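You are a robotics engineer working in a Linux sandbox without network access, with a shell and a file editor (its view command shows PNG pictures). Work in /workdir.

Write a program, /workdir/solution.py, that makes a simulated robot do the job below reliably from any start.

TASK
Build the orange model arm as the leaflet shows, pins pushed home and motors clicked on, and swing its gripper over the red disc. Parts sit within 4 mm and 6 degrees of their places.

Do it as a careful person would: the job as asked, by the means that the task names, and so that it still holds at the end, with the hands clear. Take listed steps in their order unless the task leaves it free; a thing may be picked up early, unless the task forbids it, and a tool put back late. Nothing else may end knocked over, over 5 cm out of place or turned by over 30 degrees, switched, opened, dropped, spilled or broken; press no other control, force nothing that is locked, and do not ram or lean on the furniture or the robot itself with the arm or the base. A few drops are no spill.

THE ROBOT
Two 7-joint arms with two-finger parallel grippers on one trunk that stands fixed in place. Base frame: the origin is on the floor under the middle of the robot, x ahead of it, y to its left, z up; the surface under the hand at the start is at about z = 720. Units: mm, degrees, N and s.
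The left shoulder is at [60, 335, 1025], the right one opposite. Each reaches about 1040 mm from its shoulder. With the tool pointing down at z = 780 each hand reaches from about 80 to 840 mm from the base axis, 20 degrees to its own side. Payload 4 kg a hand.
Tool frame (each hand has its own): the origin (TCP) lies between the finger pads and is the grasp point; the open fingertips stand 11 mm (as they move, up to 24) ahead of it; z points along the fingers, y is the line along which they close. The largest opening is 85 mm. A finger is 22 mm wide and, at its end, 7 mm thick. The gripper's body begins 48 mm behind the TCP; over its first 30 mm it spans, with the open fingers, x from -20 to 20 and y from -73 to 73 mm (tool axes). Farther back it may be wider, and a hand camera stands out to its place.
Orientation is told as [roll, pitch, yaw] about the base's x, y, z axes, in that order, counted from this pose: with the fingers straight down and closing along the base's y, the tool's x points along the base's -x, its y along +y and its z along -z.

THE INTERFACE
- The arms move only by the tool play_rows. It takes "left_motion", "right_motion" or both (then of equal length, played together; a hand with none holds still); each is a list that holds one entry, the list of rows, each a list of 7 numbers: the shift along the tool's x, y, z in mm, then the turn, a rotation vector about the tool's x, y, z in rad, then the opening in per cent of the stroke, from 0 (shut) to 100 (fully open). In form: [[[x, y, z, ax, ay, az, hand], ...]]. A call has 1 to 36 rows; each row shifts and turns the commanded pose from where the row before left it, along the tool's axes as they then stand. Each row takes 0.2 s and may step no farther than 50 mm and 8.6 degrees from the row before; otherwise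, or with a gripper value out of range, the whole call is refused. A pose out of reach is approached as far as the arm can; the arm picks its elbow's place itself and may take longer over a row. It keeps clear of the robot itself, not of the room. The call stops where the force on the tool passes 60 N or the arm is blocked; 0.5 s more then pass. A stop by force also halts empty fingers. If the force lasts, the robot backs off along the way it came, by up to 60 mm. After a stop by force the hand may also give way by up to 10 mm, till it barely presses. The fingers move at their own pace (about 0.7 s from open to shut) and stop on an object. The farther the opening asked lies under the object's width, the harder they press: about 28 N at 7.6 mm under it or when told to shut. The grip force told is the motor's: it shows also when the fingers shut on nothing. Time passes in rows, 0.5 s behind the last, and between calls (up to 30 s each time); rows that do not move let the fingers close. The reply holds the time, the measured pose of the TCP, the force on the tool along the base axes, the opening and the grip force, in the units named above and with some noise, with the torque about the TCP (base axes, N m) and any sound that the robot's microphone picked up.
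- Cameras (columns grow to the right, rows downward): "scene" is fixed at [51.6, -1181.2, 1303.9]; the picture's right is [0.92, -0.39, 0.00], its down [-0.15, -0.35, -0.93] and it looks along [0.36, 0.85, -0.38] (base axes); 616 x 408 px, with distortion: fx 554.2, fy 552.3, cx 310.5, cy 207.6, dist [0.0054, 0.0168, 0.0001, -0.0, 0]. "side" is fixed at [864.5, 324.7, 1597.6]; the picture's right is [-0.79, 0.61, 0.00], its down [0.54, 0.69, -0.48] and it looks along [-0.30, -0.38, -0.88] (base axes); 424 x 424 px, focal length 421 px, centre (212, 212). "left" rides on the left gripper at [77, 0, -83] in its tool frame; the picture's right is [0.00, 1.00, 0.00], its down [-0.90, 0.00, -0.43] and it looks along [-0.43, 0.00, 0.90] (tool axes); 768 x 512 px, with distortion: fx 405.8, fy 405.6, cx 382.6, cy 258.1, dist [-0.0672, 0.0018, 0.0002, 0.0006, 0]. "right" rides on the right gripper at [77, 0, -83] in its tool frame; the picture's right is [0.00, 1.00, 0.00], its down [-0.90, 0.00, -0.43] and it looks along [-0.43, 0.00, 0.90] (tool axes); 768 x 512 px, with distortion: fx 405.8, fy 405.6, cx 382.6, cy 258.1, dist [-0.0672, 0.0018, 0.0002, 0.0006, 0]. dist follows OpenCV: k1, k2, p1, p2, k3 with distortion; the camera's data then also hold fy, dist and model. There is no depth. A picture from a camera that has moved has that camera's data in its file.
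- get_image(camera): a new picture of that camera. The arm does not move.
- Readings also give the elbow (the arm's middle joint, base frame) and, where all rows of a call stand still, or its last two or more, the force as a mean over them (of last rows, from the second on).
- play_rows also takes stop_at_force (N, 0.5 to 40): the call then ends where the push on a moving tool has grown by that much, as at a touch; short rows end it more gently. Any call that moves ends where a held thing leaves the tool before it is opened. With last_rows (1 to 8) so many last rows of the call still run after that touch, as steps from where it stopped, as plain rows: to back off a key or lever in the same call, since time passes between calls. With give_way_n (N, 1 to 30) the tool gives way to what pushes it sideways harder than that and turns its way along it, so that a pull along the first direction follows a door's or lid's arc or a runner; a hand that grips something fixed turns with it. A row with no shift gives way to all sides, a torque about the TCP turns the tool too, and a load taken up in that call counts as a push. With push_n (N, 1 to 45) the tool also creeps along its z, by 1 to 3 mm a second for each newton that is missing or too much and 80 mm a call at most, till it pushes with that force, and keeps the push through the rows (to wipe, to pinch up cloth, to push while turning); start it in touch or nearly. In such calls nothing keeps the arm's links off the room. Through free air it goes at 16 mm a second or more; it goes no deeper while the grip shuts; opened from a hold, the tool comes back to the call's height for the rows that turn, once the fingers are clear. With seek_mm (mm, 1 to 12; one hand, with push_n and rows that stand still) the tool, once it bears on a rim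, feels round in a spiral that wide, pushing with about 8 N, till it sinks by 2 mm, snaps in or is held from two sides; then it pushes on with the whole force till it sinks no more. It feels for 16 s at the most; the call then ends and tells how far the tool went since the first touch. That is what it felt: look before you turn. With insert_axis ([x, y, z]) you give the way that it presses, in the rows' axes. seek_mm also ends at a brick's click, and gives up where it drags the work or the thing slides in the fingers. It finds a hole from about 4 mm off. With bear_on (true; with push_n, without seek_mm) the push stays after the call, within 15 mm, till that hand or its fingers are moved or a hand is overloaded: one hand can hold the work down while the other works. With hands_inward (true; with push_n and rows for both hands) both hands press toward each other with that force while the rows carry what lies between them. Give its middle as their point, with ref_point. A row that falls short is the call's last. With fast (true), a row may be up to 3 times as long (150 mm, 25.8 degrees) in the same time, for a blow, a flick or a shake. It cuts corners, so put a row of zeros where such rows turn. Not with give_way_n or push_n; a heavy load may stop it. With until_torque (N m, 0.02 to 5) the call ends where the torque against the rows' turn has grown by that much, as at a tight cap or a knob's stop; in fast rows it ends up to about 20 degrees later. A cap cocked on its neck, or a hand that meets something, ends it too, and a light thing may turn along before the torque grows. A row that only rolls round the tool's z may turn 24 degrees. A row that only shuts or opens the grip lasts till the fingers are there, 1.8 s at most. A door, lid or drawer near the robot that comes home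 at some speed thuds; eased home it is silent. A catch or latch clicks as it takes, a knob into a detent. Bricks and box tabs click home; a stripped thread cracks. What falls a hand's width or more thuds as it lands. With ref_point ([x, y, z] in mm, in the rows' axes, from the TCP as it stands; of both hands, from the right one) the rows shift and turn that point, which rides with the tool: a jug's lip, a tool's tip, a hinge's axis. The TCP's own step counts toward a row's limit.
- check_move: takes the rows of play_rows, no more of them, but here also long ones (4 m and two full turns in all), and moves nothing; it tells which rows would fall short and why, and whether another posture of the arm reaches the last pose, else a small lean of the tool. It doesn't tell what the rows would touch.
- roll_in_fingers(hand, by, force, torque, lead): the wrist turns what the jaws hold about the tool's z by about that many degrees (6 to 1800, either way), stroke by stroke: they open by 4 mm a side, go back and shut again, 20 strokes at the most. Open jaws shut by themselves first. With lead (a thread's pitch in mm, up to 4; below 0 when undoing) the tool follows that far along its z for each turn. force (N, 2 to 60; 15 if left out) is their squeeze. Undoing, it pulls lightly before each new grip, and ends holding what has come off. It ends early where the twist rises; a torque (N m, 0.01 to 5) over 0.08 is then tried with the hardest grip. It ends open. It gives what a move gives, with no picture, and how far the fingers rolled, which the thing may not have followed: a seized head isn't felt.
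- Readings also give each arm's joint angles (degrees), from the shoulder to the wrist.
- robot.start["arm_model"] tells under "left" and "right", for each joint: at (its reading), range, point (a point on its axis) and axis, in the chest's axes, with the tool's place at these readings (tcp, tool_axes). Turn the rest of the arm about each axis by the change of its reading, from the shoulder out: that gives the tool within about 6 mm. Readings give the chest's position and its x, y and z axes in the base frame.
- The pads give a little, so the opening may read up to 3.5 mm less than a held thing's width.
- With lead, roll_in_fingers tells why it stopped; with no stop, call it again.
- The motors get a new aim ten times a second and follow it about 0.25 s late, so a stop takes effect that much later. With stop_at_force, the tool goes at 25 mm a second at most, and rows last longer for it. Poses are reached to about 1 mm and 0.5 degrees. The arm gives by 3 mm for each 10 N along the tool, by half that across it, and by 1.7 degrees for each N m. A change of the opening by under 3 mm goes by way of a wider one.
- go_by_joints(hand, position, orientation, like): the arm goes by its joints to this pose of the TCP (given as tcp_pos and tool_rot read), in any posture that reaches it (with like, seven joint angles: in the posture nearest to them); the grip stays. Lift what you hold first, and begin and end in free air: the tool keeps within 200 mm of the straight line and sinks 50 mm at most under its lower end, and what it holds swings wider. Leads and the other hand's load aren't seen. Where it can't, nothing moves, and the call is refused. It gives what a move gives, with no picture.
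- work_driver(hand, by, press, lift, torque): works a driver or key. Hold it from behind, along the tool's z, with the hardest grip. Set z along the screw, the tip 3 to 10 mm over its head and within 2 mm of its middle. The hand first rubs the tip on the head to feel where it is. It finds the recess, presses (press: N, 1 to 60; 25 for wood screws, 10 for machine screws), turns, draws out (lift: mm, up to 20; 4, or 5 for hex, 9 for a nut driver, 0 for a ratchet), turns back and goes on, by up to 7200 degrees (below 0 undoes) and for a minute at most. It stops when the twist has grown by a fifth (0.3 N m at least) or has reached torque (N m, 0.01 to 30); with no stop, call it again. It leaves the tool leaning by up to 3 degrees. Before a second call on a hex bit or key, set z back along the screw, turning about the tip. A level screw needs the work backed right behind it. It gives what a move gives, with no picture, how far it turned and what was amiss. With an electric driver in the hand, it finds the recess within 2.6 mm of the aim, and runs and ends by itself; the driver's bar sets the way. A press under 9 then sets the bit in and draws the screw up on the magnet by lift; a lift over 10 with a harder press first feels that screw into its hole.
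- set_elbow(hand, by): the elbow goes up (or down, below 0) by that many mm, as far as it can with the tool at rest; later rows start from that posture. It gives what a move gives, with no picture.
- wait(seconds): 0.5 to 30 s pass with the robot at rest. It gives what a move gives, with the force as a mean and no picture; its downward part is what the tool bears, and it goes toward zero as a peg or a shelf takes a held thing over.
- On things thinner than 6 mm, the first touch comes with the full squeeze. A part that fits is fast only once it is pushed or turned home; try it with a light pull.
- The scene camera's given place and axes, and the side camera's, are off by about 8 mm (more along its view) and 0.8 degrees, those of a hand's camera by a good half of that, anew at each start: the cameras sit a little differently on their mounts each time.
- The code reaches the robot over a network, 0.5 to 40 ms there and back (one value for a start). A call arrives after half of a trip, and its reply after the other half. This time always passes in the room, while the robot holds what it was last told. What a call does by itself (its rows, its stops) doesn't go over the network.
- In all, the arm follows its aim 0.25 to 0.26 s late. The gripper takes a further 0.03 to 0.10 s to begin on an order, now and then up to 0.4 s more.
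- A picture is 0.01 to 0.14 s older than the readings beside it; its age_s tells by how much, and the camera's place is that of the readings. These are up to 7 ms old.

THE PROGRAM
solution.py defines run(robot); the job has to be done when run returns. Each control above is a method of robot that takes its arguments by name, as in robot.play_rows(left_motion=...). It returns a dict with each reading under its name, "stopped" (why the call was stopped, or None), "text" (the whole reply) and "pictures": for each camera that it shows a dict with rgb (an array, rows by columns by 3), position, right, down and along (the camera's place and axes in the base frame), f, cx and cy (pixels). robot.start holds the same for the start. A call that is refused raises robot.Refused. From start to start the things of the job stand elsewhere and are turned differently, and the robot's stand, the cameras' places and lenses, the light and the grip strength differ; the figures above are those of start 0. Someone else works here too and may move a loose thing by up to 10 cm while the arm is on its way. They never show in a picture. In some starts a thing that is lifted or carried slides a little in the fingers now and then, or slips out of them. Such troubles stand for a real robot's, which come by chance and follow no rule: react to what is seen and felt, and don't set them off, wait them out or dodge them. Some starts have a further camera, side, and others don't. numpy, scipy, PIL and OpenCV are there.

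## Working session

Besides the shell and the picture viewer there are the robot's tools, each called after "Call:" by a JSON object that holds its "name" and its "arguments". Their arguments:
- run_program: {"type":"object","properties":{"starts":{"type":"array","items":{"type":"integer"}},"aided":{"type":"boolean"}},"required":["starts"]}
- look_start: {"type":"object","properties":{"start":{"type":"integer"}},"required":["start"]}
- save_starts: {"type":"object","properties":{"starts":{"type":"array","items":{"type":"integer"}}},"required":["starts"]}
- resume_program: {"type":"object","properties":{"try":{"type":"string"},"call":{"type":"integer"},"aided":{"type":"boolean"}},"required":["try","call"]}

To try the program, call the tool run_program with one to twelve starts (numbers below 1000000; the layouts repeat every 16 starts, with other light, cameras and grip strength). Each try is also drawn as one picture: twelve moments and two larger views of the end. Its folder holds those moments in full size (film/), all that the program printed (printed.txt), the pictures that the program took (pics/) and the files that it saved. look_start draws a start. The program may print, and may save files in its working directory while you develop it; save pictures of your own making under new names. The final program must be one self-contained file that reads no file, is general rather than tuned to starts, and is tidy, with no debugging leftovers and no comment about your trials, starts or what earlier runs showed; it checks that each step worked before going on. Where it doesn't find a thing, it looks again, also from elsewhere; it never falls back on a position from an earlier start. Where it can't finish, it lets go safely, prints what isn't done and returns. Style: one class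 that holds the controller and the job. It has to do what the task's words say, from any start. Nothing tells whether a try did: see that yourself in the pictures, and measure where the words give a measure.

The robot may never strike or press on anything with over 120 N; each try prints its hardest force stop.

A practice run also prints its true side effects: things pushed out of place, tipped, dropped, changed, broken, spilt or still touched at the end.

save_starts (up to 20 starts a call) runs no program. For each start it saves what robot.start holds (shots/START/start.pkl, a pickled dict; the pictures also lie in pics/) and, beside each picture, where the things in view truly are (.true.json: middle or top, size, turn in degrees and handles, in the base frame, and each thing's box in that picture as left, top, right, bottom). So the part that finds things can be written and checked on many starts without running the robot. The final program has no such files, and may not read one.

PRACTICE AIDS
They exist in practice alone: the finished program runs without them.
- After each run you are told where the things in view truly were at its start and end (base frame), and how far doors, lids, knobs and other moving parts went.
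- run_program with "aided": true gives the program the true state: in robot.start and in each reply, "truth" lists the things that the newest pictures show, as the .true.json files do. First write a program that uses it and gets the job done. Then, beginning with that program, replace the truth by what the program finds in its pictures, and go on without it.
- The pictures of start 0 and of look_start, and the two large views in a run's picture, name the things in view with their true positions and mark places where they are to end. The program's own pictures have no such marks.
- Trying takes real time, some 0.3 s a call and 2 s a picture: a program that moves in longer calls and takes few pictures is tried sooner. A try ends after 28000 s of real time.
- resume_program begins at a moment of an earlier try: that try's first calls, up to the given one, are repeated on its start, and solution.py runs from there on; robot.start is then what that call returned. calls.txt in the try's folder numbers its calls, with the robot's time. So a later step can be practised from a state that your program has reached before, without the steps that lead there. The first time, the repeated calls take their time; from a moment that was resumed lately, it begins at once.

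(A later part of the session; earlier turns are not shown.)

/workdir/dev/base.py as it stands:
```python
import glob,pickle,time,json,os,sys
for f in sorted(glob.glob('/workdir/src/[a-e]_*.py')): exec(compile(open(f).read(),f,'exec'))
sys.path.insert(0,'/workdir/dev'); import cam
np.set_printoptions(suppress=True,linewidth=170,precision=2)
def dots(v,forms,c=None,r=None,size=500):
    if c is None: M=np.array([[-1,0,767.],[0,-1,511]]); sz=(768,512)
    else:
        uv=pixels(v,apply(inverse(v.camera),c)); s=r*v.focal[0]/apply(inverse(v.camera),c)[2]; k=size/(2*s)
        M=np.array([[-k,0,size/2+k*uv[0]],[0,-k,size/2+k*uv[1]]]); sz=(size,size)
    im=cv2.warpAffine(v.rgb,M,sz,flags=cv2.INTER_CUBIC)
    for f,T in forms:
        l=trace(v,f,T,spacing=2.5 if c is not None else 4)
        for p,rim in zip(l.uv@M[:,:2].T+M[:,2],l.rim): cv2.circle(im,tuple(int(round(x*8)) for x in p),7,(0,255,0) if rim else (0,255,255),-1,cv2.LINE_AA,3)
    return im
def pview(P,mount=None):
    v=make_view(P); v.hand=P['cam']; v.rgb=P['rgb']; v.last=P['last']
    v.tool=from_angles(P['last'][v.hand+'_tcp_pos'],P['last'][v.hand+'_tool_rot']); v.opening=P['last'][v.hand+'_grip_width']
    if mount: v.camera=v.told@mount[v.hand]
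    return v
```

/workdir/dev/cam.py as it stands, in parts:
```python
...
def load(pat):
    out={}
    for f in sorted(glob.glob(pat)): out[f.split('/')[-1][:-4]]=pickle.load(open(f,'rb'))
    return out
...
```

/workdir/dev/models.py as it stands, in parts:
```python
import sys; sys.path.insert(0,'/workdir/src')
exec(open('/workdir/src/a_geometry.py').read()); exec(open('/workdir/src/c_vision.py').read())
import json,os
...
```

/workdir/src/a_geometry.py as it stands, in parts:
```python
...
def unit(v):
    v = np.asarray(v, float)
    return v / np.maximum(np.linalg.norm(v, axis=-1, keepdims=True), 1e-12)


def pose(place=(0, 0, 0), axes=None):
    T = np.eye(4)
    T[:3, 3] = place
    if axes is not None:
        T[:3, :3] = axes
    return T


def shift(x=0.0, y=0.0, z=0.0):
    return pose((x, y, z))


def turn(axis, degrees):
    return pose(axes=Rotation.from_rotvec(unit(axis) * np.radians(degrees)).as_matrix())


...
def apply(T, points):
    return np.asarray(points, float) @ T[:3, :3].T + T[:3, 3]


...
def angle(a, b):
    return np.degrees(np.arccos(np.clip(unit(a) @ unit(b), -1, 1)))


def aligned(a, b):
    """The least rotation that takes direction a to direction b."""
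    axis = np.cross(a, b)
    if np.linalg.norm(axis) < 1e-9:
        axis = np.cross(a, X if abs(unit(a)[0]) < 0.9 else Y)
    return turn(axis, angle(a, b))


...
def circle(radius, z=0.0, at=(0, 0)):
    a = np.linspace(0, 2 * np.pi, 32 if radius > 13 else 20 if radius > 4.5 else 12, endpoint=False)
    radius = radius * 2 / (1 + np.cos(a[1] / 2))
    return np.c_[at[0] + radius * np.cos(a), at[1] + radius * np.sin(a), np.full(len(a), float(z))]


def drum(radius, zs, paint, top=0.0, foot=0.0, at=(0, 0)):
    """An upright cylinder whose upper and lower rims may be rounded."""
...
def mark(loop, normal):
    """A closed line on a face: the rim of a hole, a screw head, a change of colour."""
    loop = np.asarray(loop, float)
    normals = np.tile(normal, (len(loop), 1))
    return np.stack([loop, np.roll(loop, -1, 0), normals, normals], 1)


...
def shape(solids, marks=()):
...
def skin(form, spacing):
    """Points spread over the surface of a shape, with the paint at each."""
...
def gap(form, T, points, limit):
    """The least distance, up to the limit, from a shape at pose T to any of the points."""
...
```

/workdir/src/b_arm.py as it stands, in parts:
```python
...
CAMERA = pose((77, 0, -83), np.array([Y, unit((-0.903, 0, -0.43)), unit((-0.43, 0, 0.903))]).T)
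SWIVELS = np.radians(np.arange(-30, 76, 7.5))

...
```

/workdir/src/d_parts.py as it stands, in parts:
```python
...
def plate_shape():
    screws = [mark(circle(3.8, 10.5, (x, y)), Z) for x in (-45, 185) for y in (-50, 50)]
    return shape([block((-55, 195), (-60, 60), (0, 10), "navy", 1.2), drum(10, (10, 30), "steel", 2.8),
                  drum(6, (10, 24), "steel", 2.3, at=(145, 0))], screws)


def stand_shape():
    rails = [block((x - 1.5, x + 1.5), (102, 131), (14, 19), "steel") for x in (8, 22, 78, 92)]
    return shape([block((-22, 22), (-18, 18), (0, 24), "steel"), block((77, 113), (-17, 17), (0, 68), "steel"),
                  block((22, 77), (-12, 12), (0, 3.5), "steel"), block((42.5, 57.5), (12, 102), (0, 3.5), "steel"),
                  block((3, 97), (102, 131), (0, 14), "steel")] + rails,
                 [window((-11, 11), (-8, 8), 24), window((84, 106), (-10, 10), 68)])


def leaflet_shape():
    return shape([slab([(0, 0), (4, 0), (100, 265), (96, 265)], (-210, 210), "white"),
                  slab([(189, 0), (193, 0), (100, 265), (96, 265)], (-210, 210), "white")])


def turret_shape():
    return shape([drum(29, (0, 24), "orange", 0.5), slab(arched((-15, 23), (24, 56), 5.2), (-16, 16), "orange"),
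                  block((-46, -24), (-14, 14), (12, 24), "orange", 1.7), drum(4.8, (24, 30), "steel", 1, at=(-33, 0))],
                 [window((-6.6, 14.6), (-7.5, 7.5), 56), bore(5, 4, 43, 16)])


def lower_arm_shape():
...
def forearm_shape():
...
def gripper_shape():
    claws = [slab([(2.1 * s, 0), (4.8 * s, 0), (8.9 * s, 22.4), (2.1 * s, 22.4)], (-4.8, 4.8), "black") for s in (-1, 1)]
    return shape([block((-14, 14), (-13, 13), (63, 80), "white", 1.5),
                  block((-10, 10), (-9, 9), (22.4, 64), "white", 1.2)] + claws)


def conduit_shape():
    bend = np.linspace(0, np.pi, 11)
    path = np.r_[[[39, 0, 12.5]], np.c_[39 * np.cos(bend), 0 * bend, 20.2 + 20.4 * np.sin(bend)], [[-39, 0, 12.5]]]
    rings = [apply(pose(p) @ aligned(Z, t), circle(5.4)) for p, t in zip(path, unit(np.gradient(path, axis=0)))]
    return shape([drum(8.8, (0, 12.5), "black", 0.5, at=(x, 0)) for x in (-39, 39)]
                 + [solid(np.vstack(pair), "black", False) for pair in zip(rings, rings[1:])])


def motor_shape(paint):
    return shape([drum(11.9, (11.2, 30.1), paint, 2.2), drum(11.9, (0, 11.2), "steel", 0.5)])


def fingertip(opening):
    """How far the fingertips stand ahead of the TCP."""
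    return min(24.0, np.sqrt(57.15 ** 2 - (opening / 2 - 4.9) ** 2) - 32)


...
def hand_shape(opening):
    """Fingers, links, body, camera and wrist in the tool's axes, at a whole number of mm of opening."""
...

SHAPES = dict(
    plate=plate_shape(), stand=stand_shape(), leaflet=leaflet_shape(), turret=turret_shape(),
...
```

View /workdir/v/a.png

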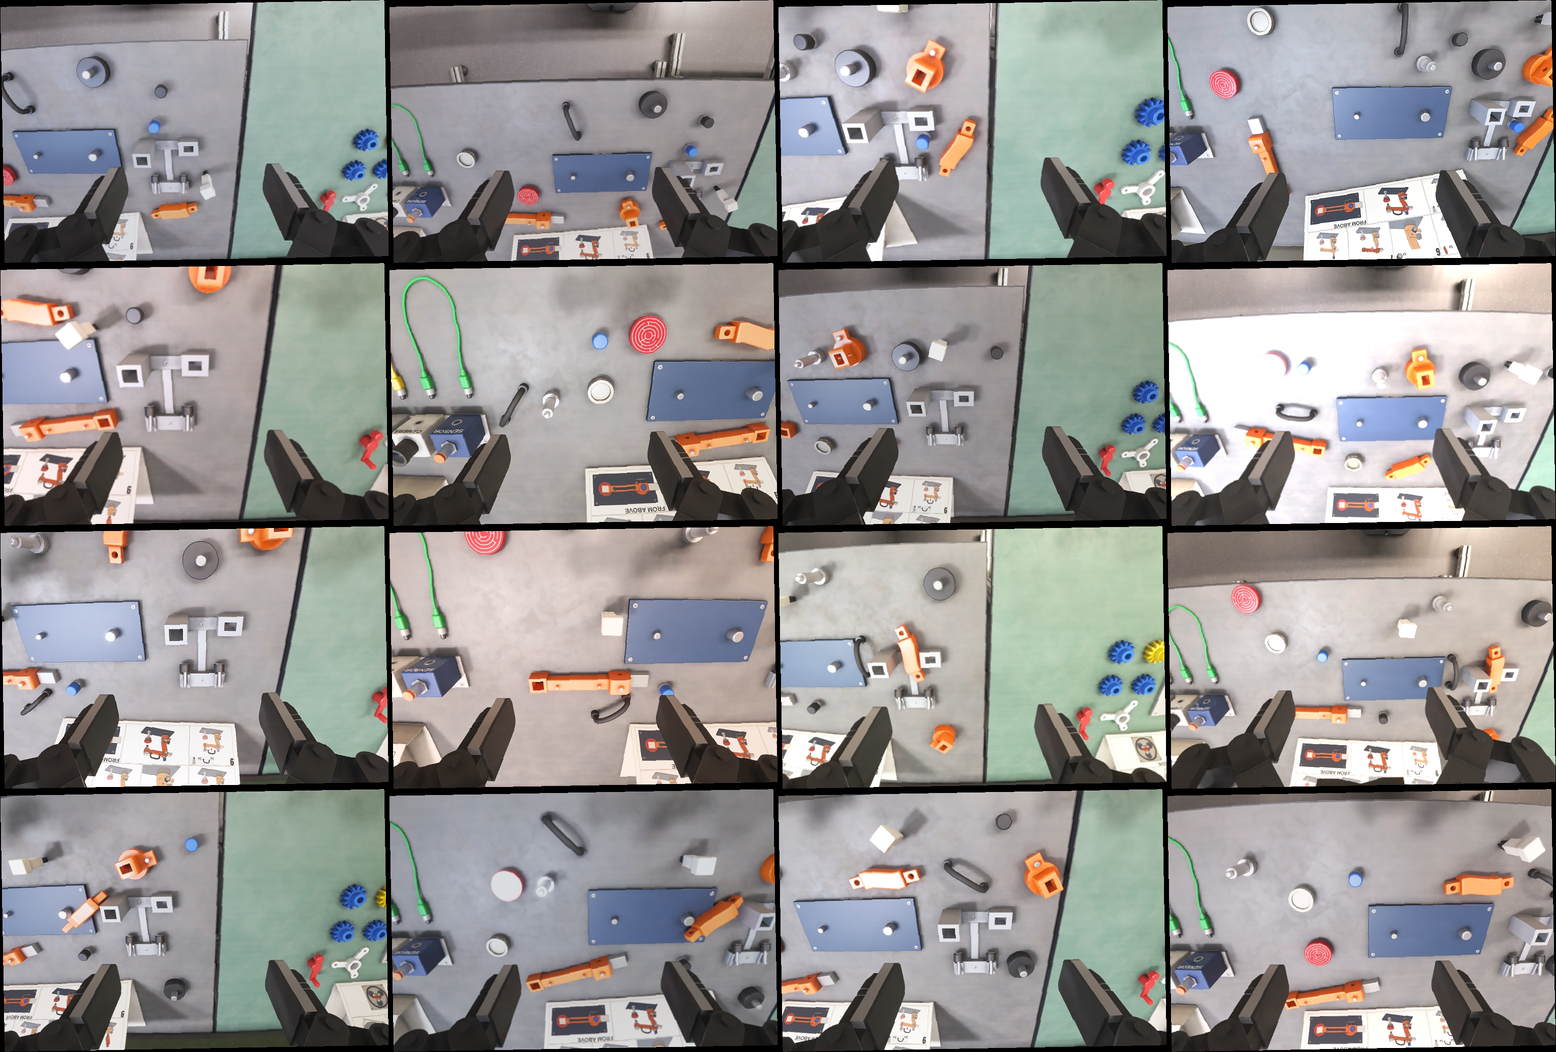

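```bash
cd /workdir && python3 - <<'EOF'
import json,glob,pickle,numpy as np,cv2
for s in range(16):
    T={}
    for f in sorted(glob.glob(f'shots/{s}/pics/*.true.json')):
        for t in json.load(open(f))['things']:
            T[(t['name'],tuple(t['centre']))]=t
    S=pickle.load(open(f'shots/{s}/start.pkl','rb'))
    g=lambda n:[t for (k,_),t in T.items() if k==n]
    print(s,min(t['foot_top_z'][0] for t in T.values() if 'foot_top_z' in t),S['left_tcp_pos'],S['right_tcp_pos'],S['chest position'],len(S['pictures']),[p['centre'] for p in g('joint pin')][:1],g('model arm leaflet')[0]['centre'][:2],g('model arm leaflet')[0]['yaw'],[np.median(S['pictures'][c]['rgb'].reshape(-1,3),0).astype(int).tolist() for c in('left','right')],[t['tilt'] for t in g('model disc')])
print([k for k in S])
a=[cv2.imread(f'shots/{s}/pics/000_right.png') for s in (5,15)]
cv2.imwrite('v/a.png',np.hstack(a))
EOF
```

```text
0 720.0 [519.2, 161.0, 1022.0] [497.2, -219.7, 995.0] [0.2, 0.1, 1024.9] 4 [[666.0, 215.0, 740.0]] [898.0, -174.0] -90.0 [[142, 161, 156], [138, 145, 150]] [0]Traceback (most recent call last):
  File "<stdin>", line 9, in <module>
IndexError: list index out of range
```

View /workdir/v/a.png

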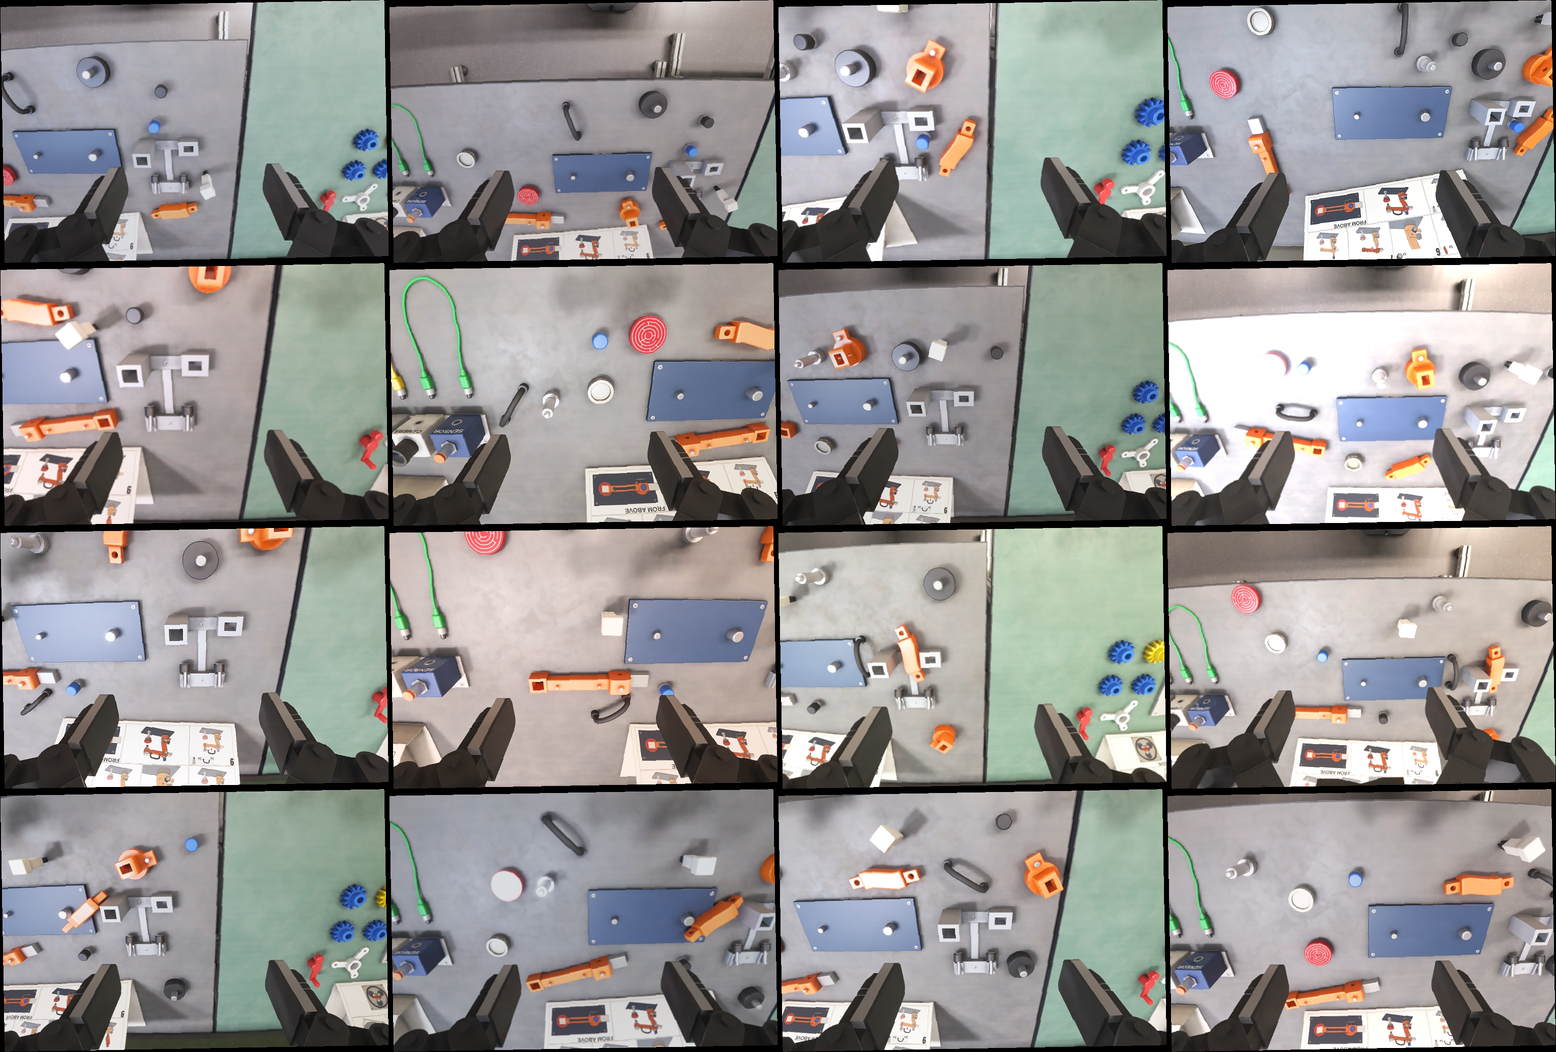

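```bash
cd /workdir && python3 - <<'EOF'
import json,glob,pickle,numpy as np,cv2
for s in range(16):
    T={}
    for f in sorted(glob.glob(f'shots/{s}/pics/*.true.json')):
        for t in json.load(open(f))['things']:
            T[(t['name'],tuple(t['centre']))]=t
    S=pickle.load(open(f'shots/{s}/start.pkl','rb'))
    g=lambda n:[t for (k,_),t in T.items() if n in k]
    print(s,min(t['foot_top_z'][0] for t in T.values() if 'foot_top_z' in t),S['left_tcp_pos'],S['right_tcp_pos'],S['chest position'][2],len(S['pictures']),[p['centre'] for p in g('joint pin')][:1],[(t['centre'][:2],t['yaw']) for t in g('arm leaflet')],[np.median(S['pictures'][c]['rgb'].reshape(-1,3),0).astype(int).tolist() for c in('left','right')],[t['tilt'] for t in g('model disc')],len(T))
print([k for k in S])
a=[cv2.imread(f'shots/{s}/pics/000_right.png') for s in (5,15)]
cv2.imwrite('v/b.png',np.hstack(a))
EOF
```

```text
0 720.0 [519.2, 161.0, 1022.0] [497.2, -219.7, 995.0] 1024.9 4 [[666.0, 215.0, 740.0]] [([898.0, -174.0], -90.0)] [[142, 161, 156], [138, 145, 150]] [0] 16
1 720.0 [508.2, 192.2, 1047.8] [430.8, -160.6, 1073.4] 1024.8 4 [[766.0, 165.0, 740.0]] [] [[154, 160, 166], [145, 141, 144]] [0] 13
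2 720.0 [499.3, 214.4, 984.7] [494.4, -225.5, 1064.9] 1024.9 4 [[666.0, 115.0, 740.0]] [] [[169, 185, 180], [166, 166, 174]] [0] 14
3 720.0 [535.1, 326.8, 979.8] [500.2, -212.7, 974.9] 1024.9 4 [[665.0, 315.0, 740.0]] [] [[163, 167, 158], [172, 165, 159]] [0] 16
4 720.0 [491.6, 231.7, 1036.1] [517.3, -167.2, 980.9] 1024.9 4 [[666.0, 215.0, 740.0]] [([901.0, -20.0], -90.0)] [[162, 171, 164], [175, 164, 168]] [0] 15
5 720.0 [483.5, 248.2, 1062.1] [442.1, -126.8, 1047.7] 1024.9 4 [[716.0, 215.0, 740.0]] [] [[143, 152, 147], [229, 219, 220]] [0] 13
6 720.0 [475.5, 263.0, 1067.5] [449.4, -97.2, 1038.1] 1024.6 4 [[715.0, 265.0, 740.0]] [] [[152, 163, 155], [160, 147, 141]] [0] 13
7 720.0 [486.2, 243.0, 1074.1] [527.8, -129.2, 983.1] 1024.7 4 [[666.0, 215.0, 740.0]] [([892.0, -104.0], -88.0)] [[153, 159, 155], [171, 165, 170]] [0] 14
8 720.0 [532.5, 109.4, 1014.5] [537.8, -314.2, 987.6] 1024.8 4 [[666.0, 165.0, 740.0]] [] [[174, 180, 174], [191, 174, 167]] [0] 16
9 719.0 [517.8, 353.6, 1013.8] [531.1, -114.5, 1026.3] 1024.6 4 [[666.0, 215.0, 740.0]] [([902.0, -98.0], -96.0)] [[168, 185, 177], [180, 178, 179]] [0] 16
10 720.0 [440.8, 131.1, 1055.0] [438.4, -320.9, 1072.3] 1024.7 4 [[666.0, 115.0, 740.0]] [] [[146, 155, 143], [141, 140, 139]] [0] 13
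11 720.0 [512.6, 180.3, 1020.8] [503.8, -203.6, 1009.0] 1024.8 4 [[716.0, 215.0, 740.0]] [] [[164, 172, 168], [177, 168, 167]] [0] 14
12 720.0 [516.9, 167.5, 965.6] [426.4, -172.3, 1058.8] 1024.6 4 [[716.0, 215.0, 740.0]] [] [[182, 182, 176], [185, 168, 169]] [0] 13
13 720.0 [507.2, 309.7, 1053.6] [437.6, -141.6, 1069.1] 1024.7 4 [[716.0, 215.0, 740.0]] [] [[183, 195, 177], [196, 183, 176]] [0] 13
14 720.0 [488.6, 238.1, 1058.9] [484.2, -247.0, 1008.9] 1024.9 4 [[716.0, 265.0, 740.0]] [] [[161, 166, 168], [161, 157, 156]] [0] 16
15 705.0 [485.3, 244.9, 1065.5] [487.0, -241.8, 1012.5] 1024.9 4 [[666.0, 165.0, 740.0]] [] [[146, 159, 153], [144, 143, 148]] [0] 14
['stopped', 'text', 'time', 'left_tcp_pos', 'left_tool_rot', 'left_force', 'left_moment', 'left_grip_width', 'left_gripper_force', 'left_joint angles', 'left_elbow', 'right_tcp_pos', 'right_tool_rot', 'right_force', 'right_moment', 'right_grip_width', 'right_gripper_force', 'right_joint angles', 'right_elbow', 'chest position', 'chest axes', 'pictures', 'arm_model']
```

View /workdir/v/b.png

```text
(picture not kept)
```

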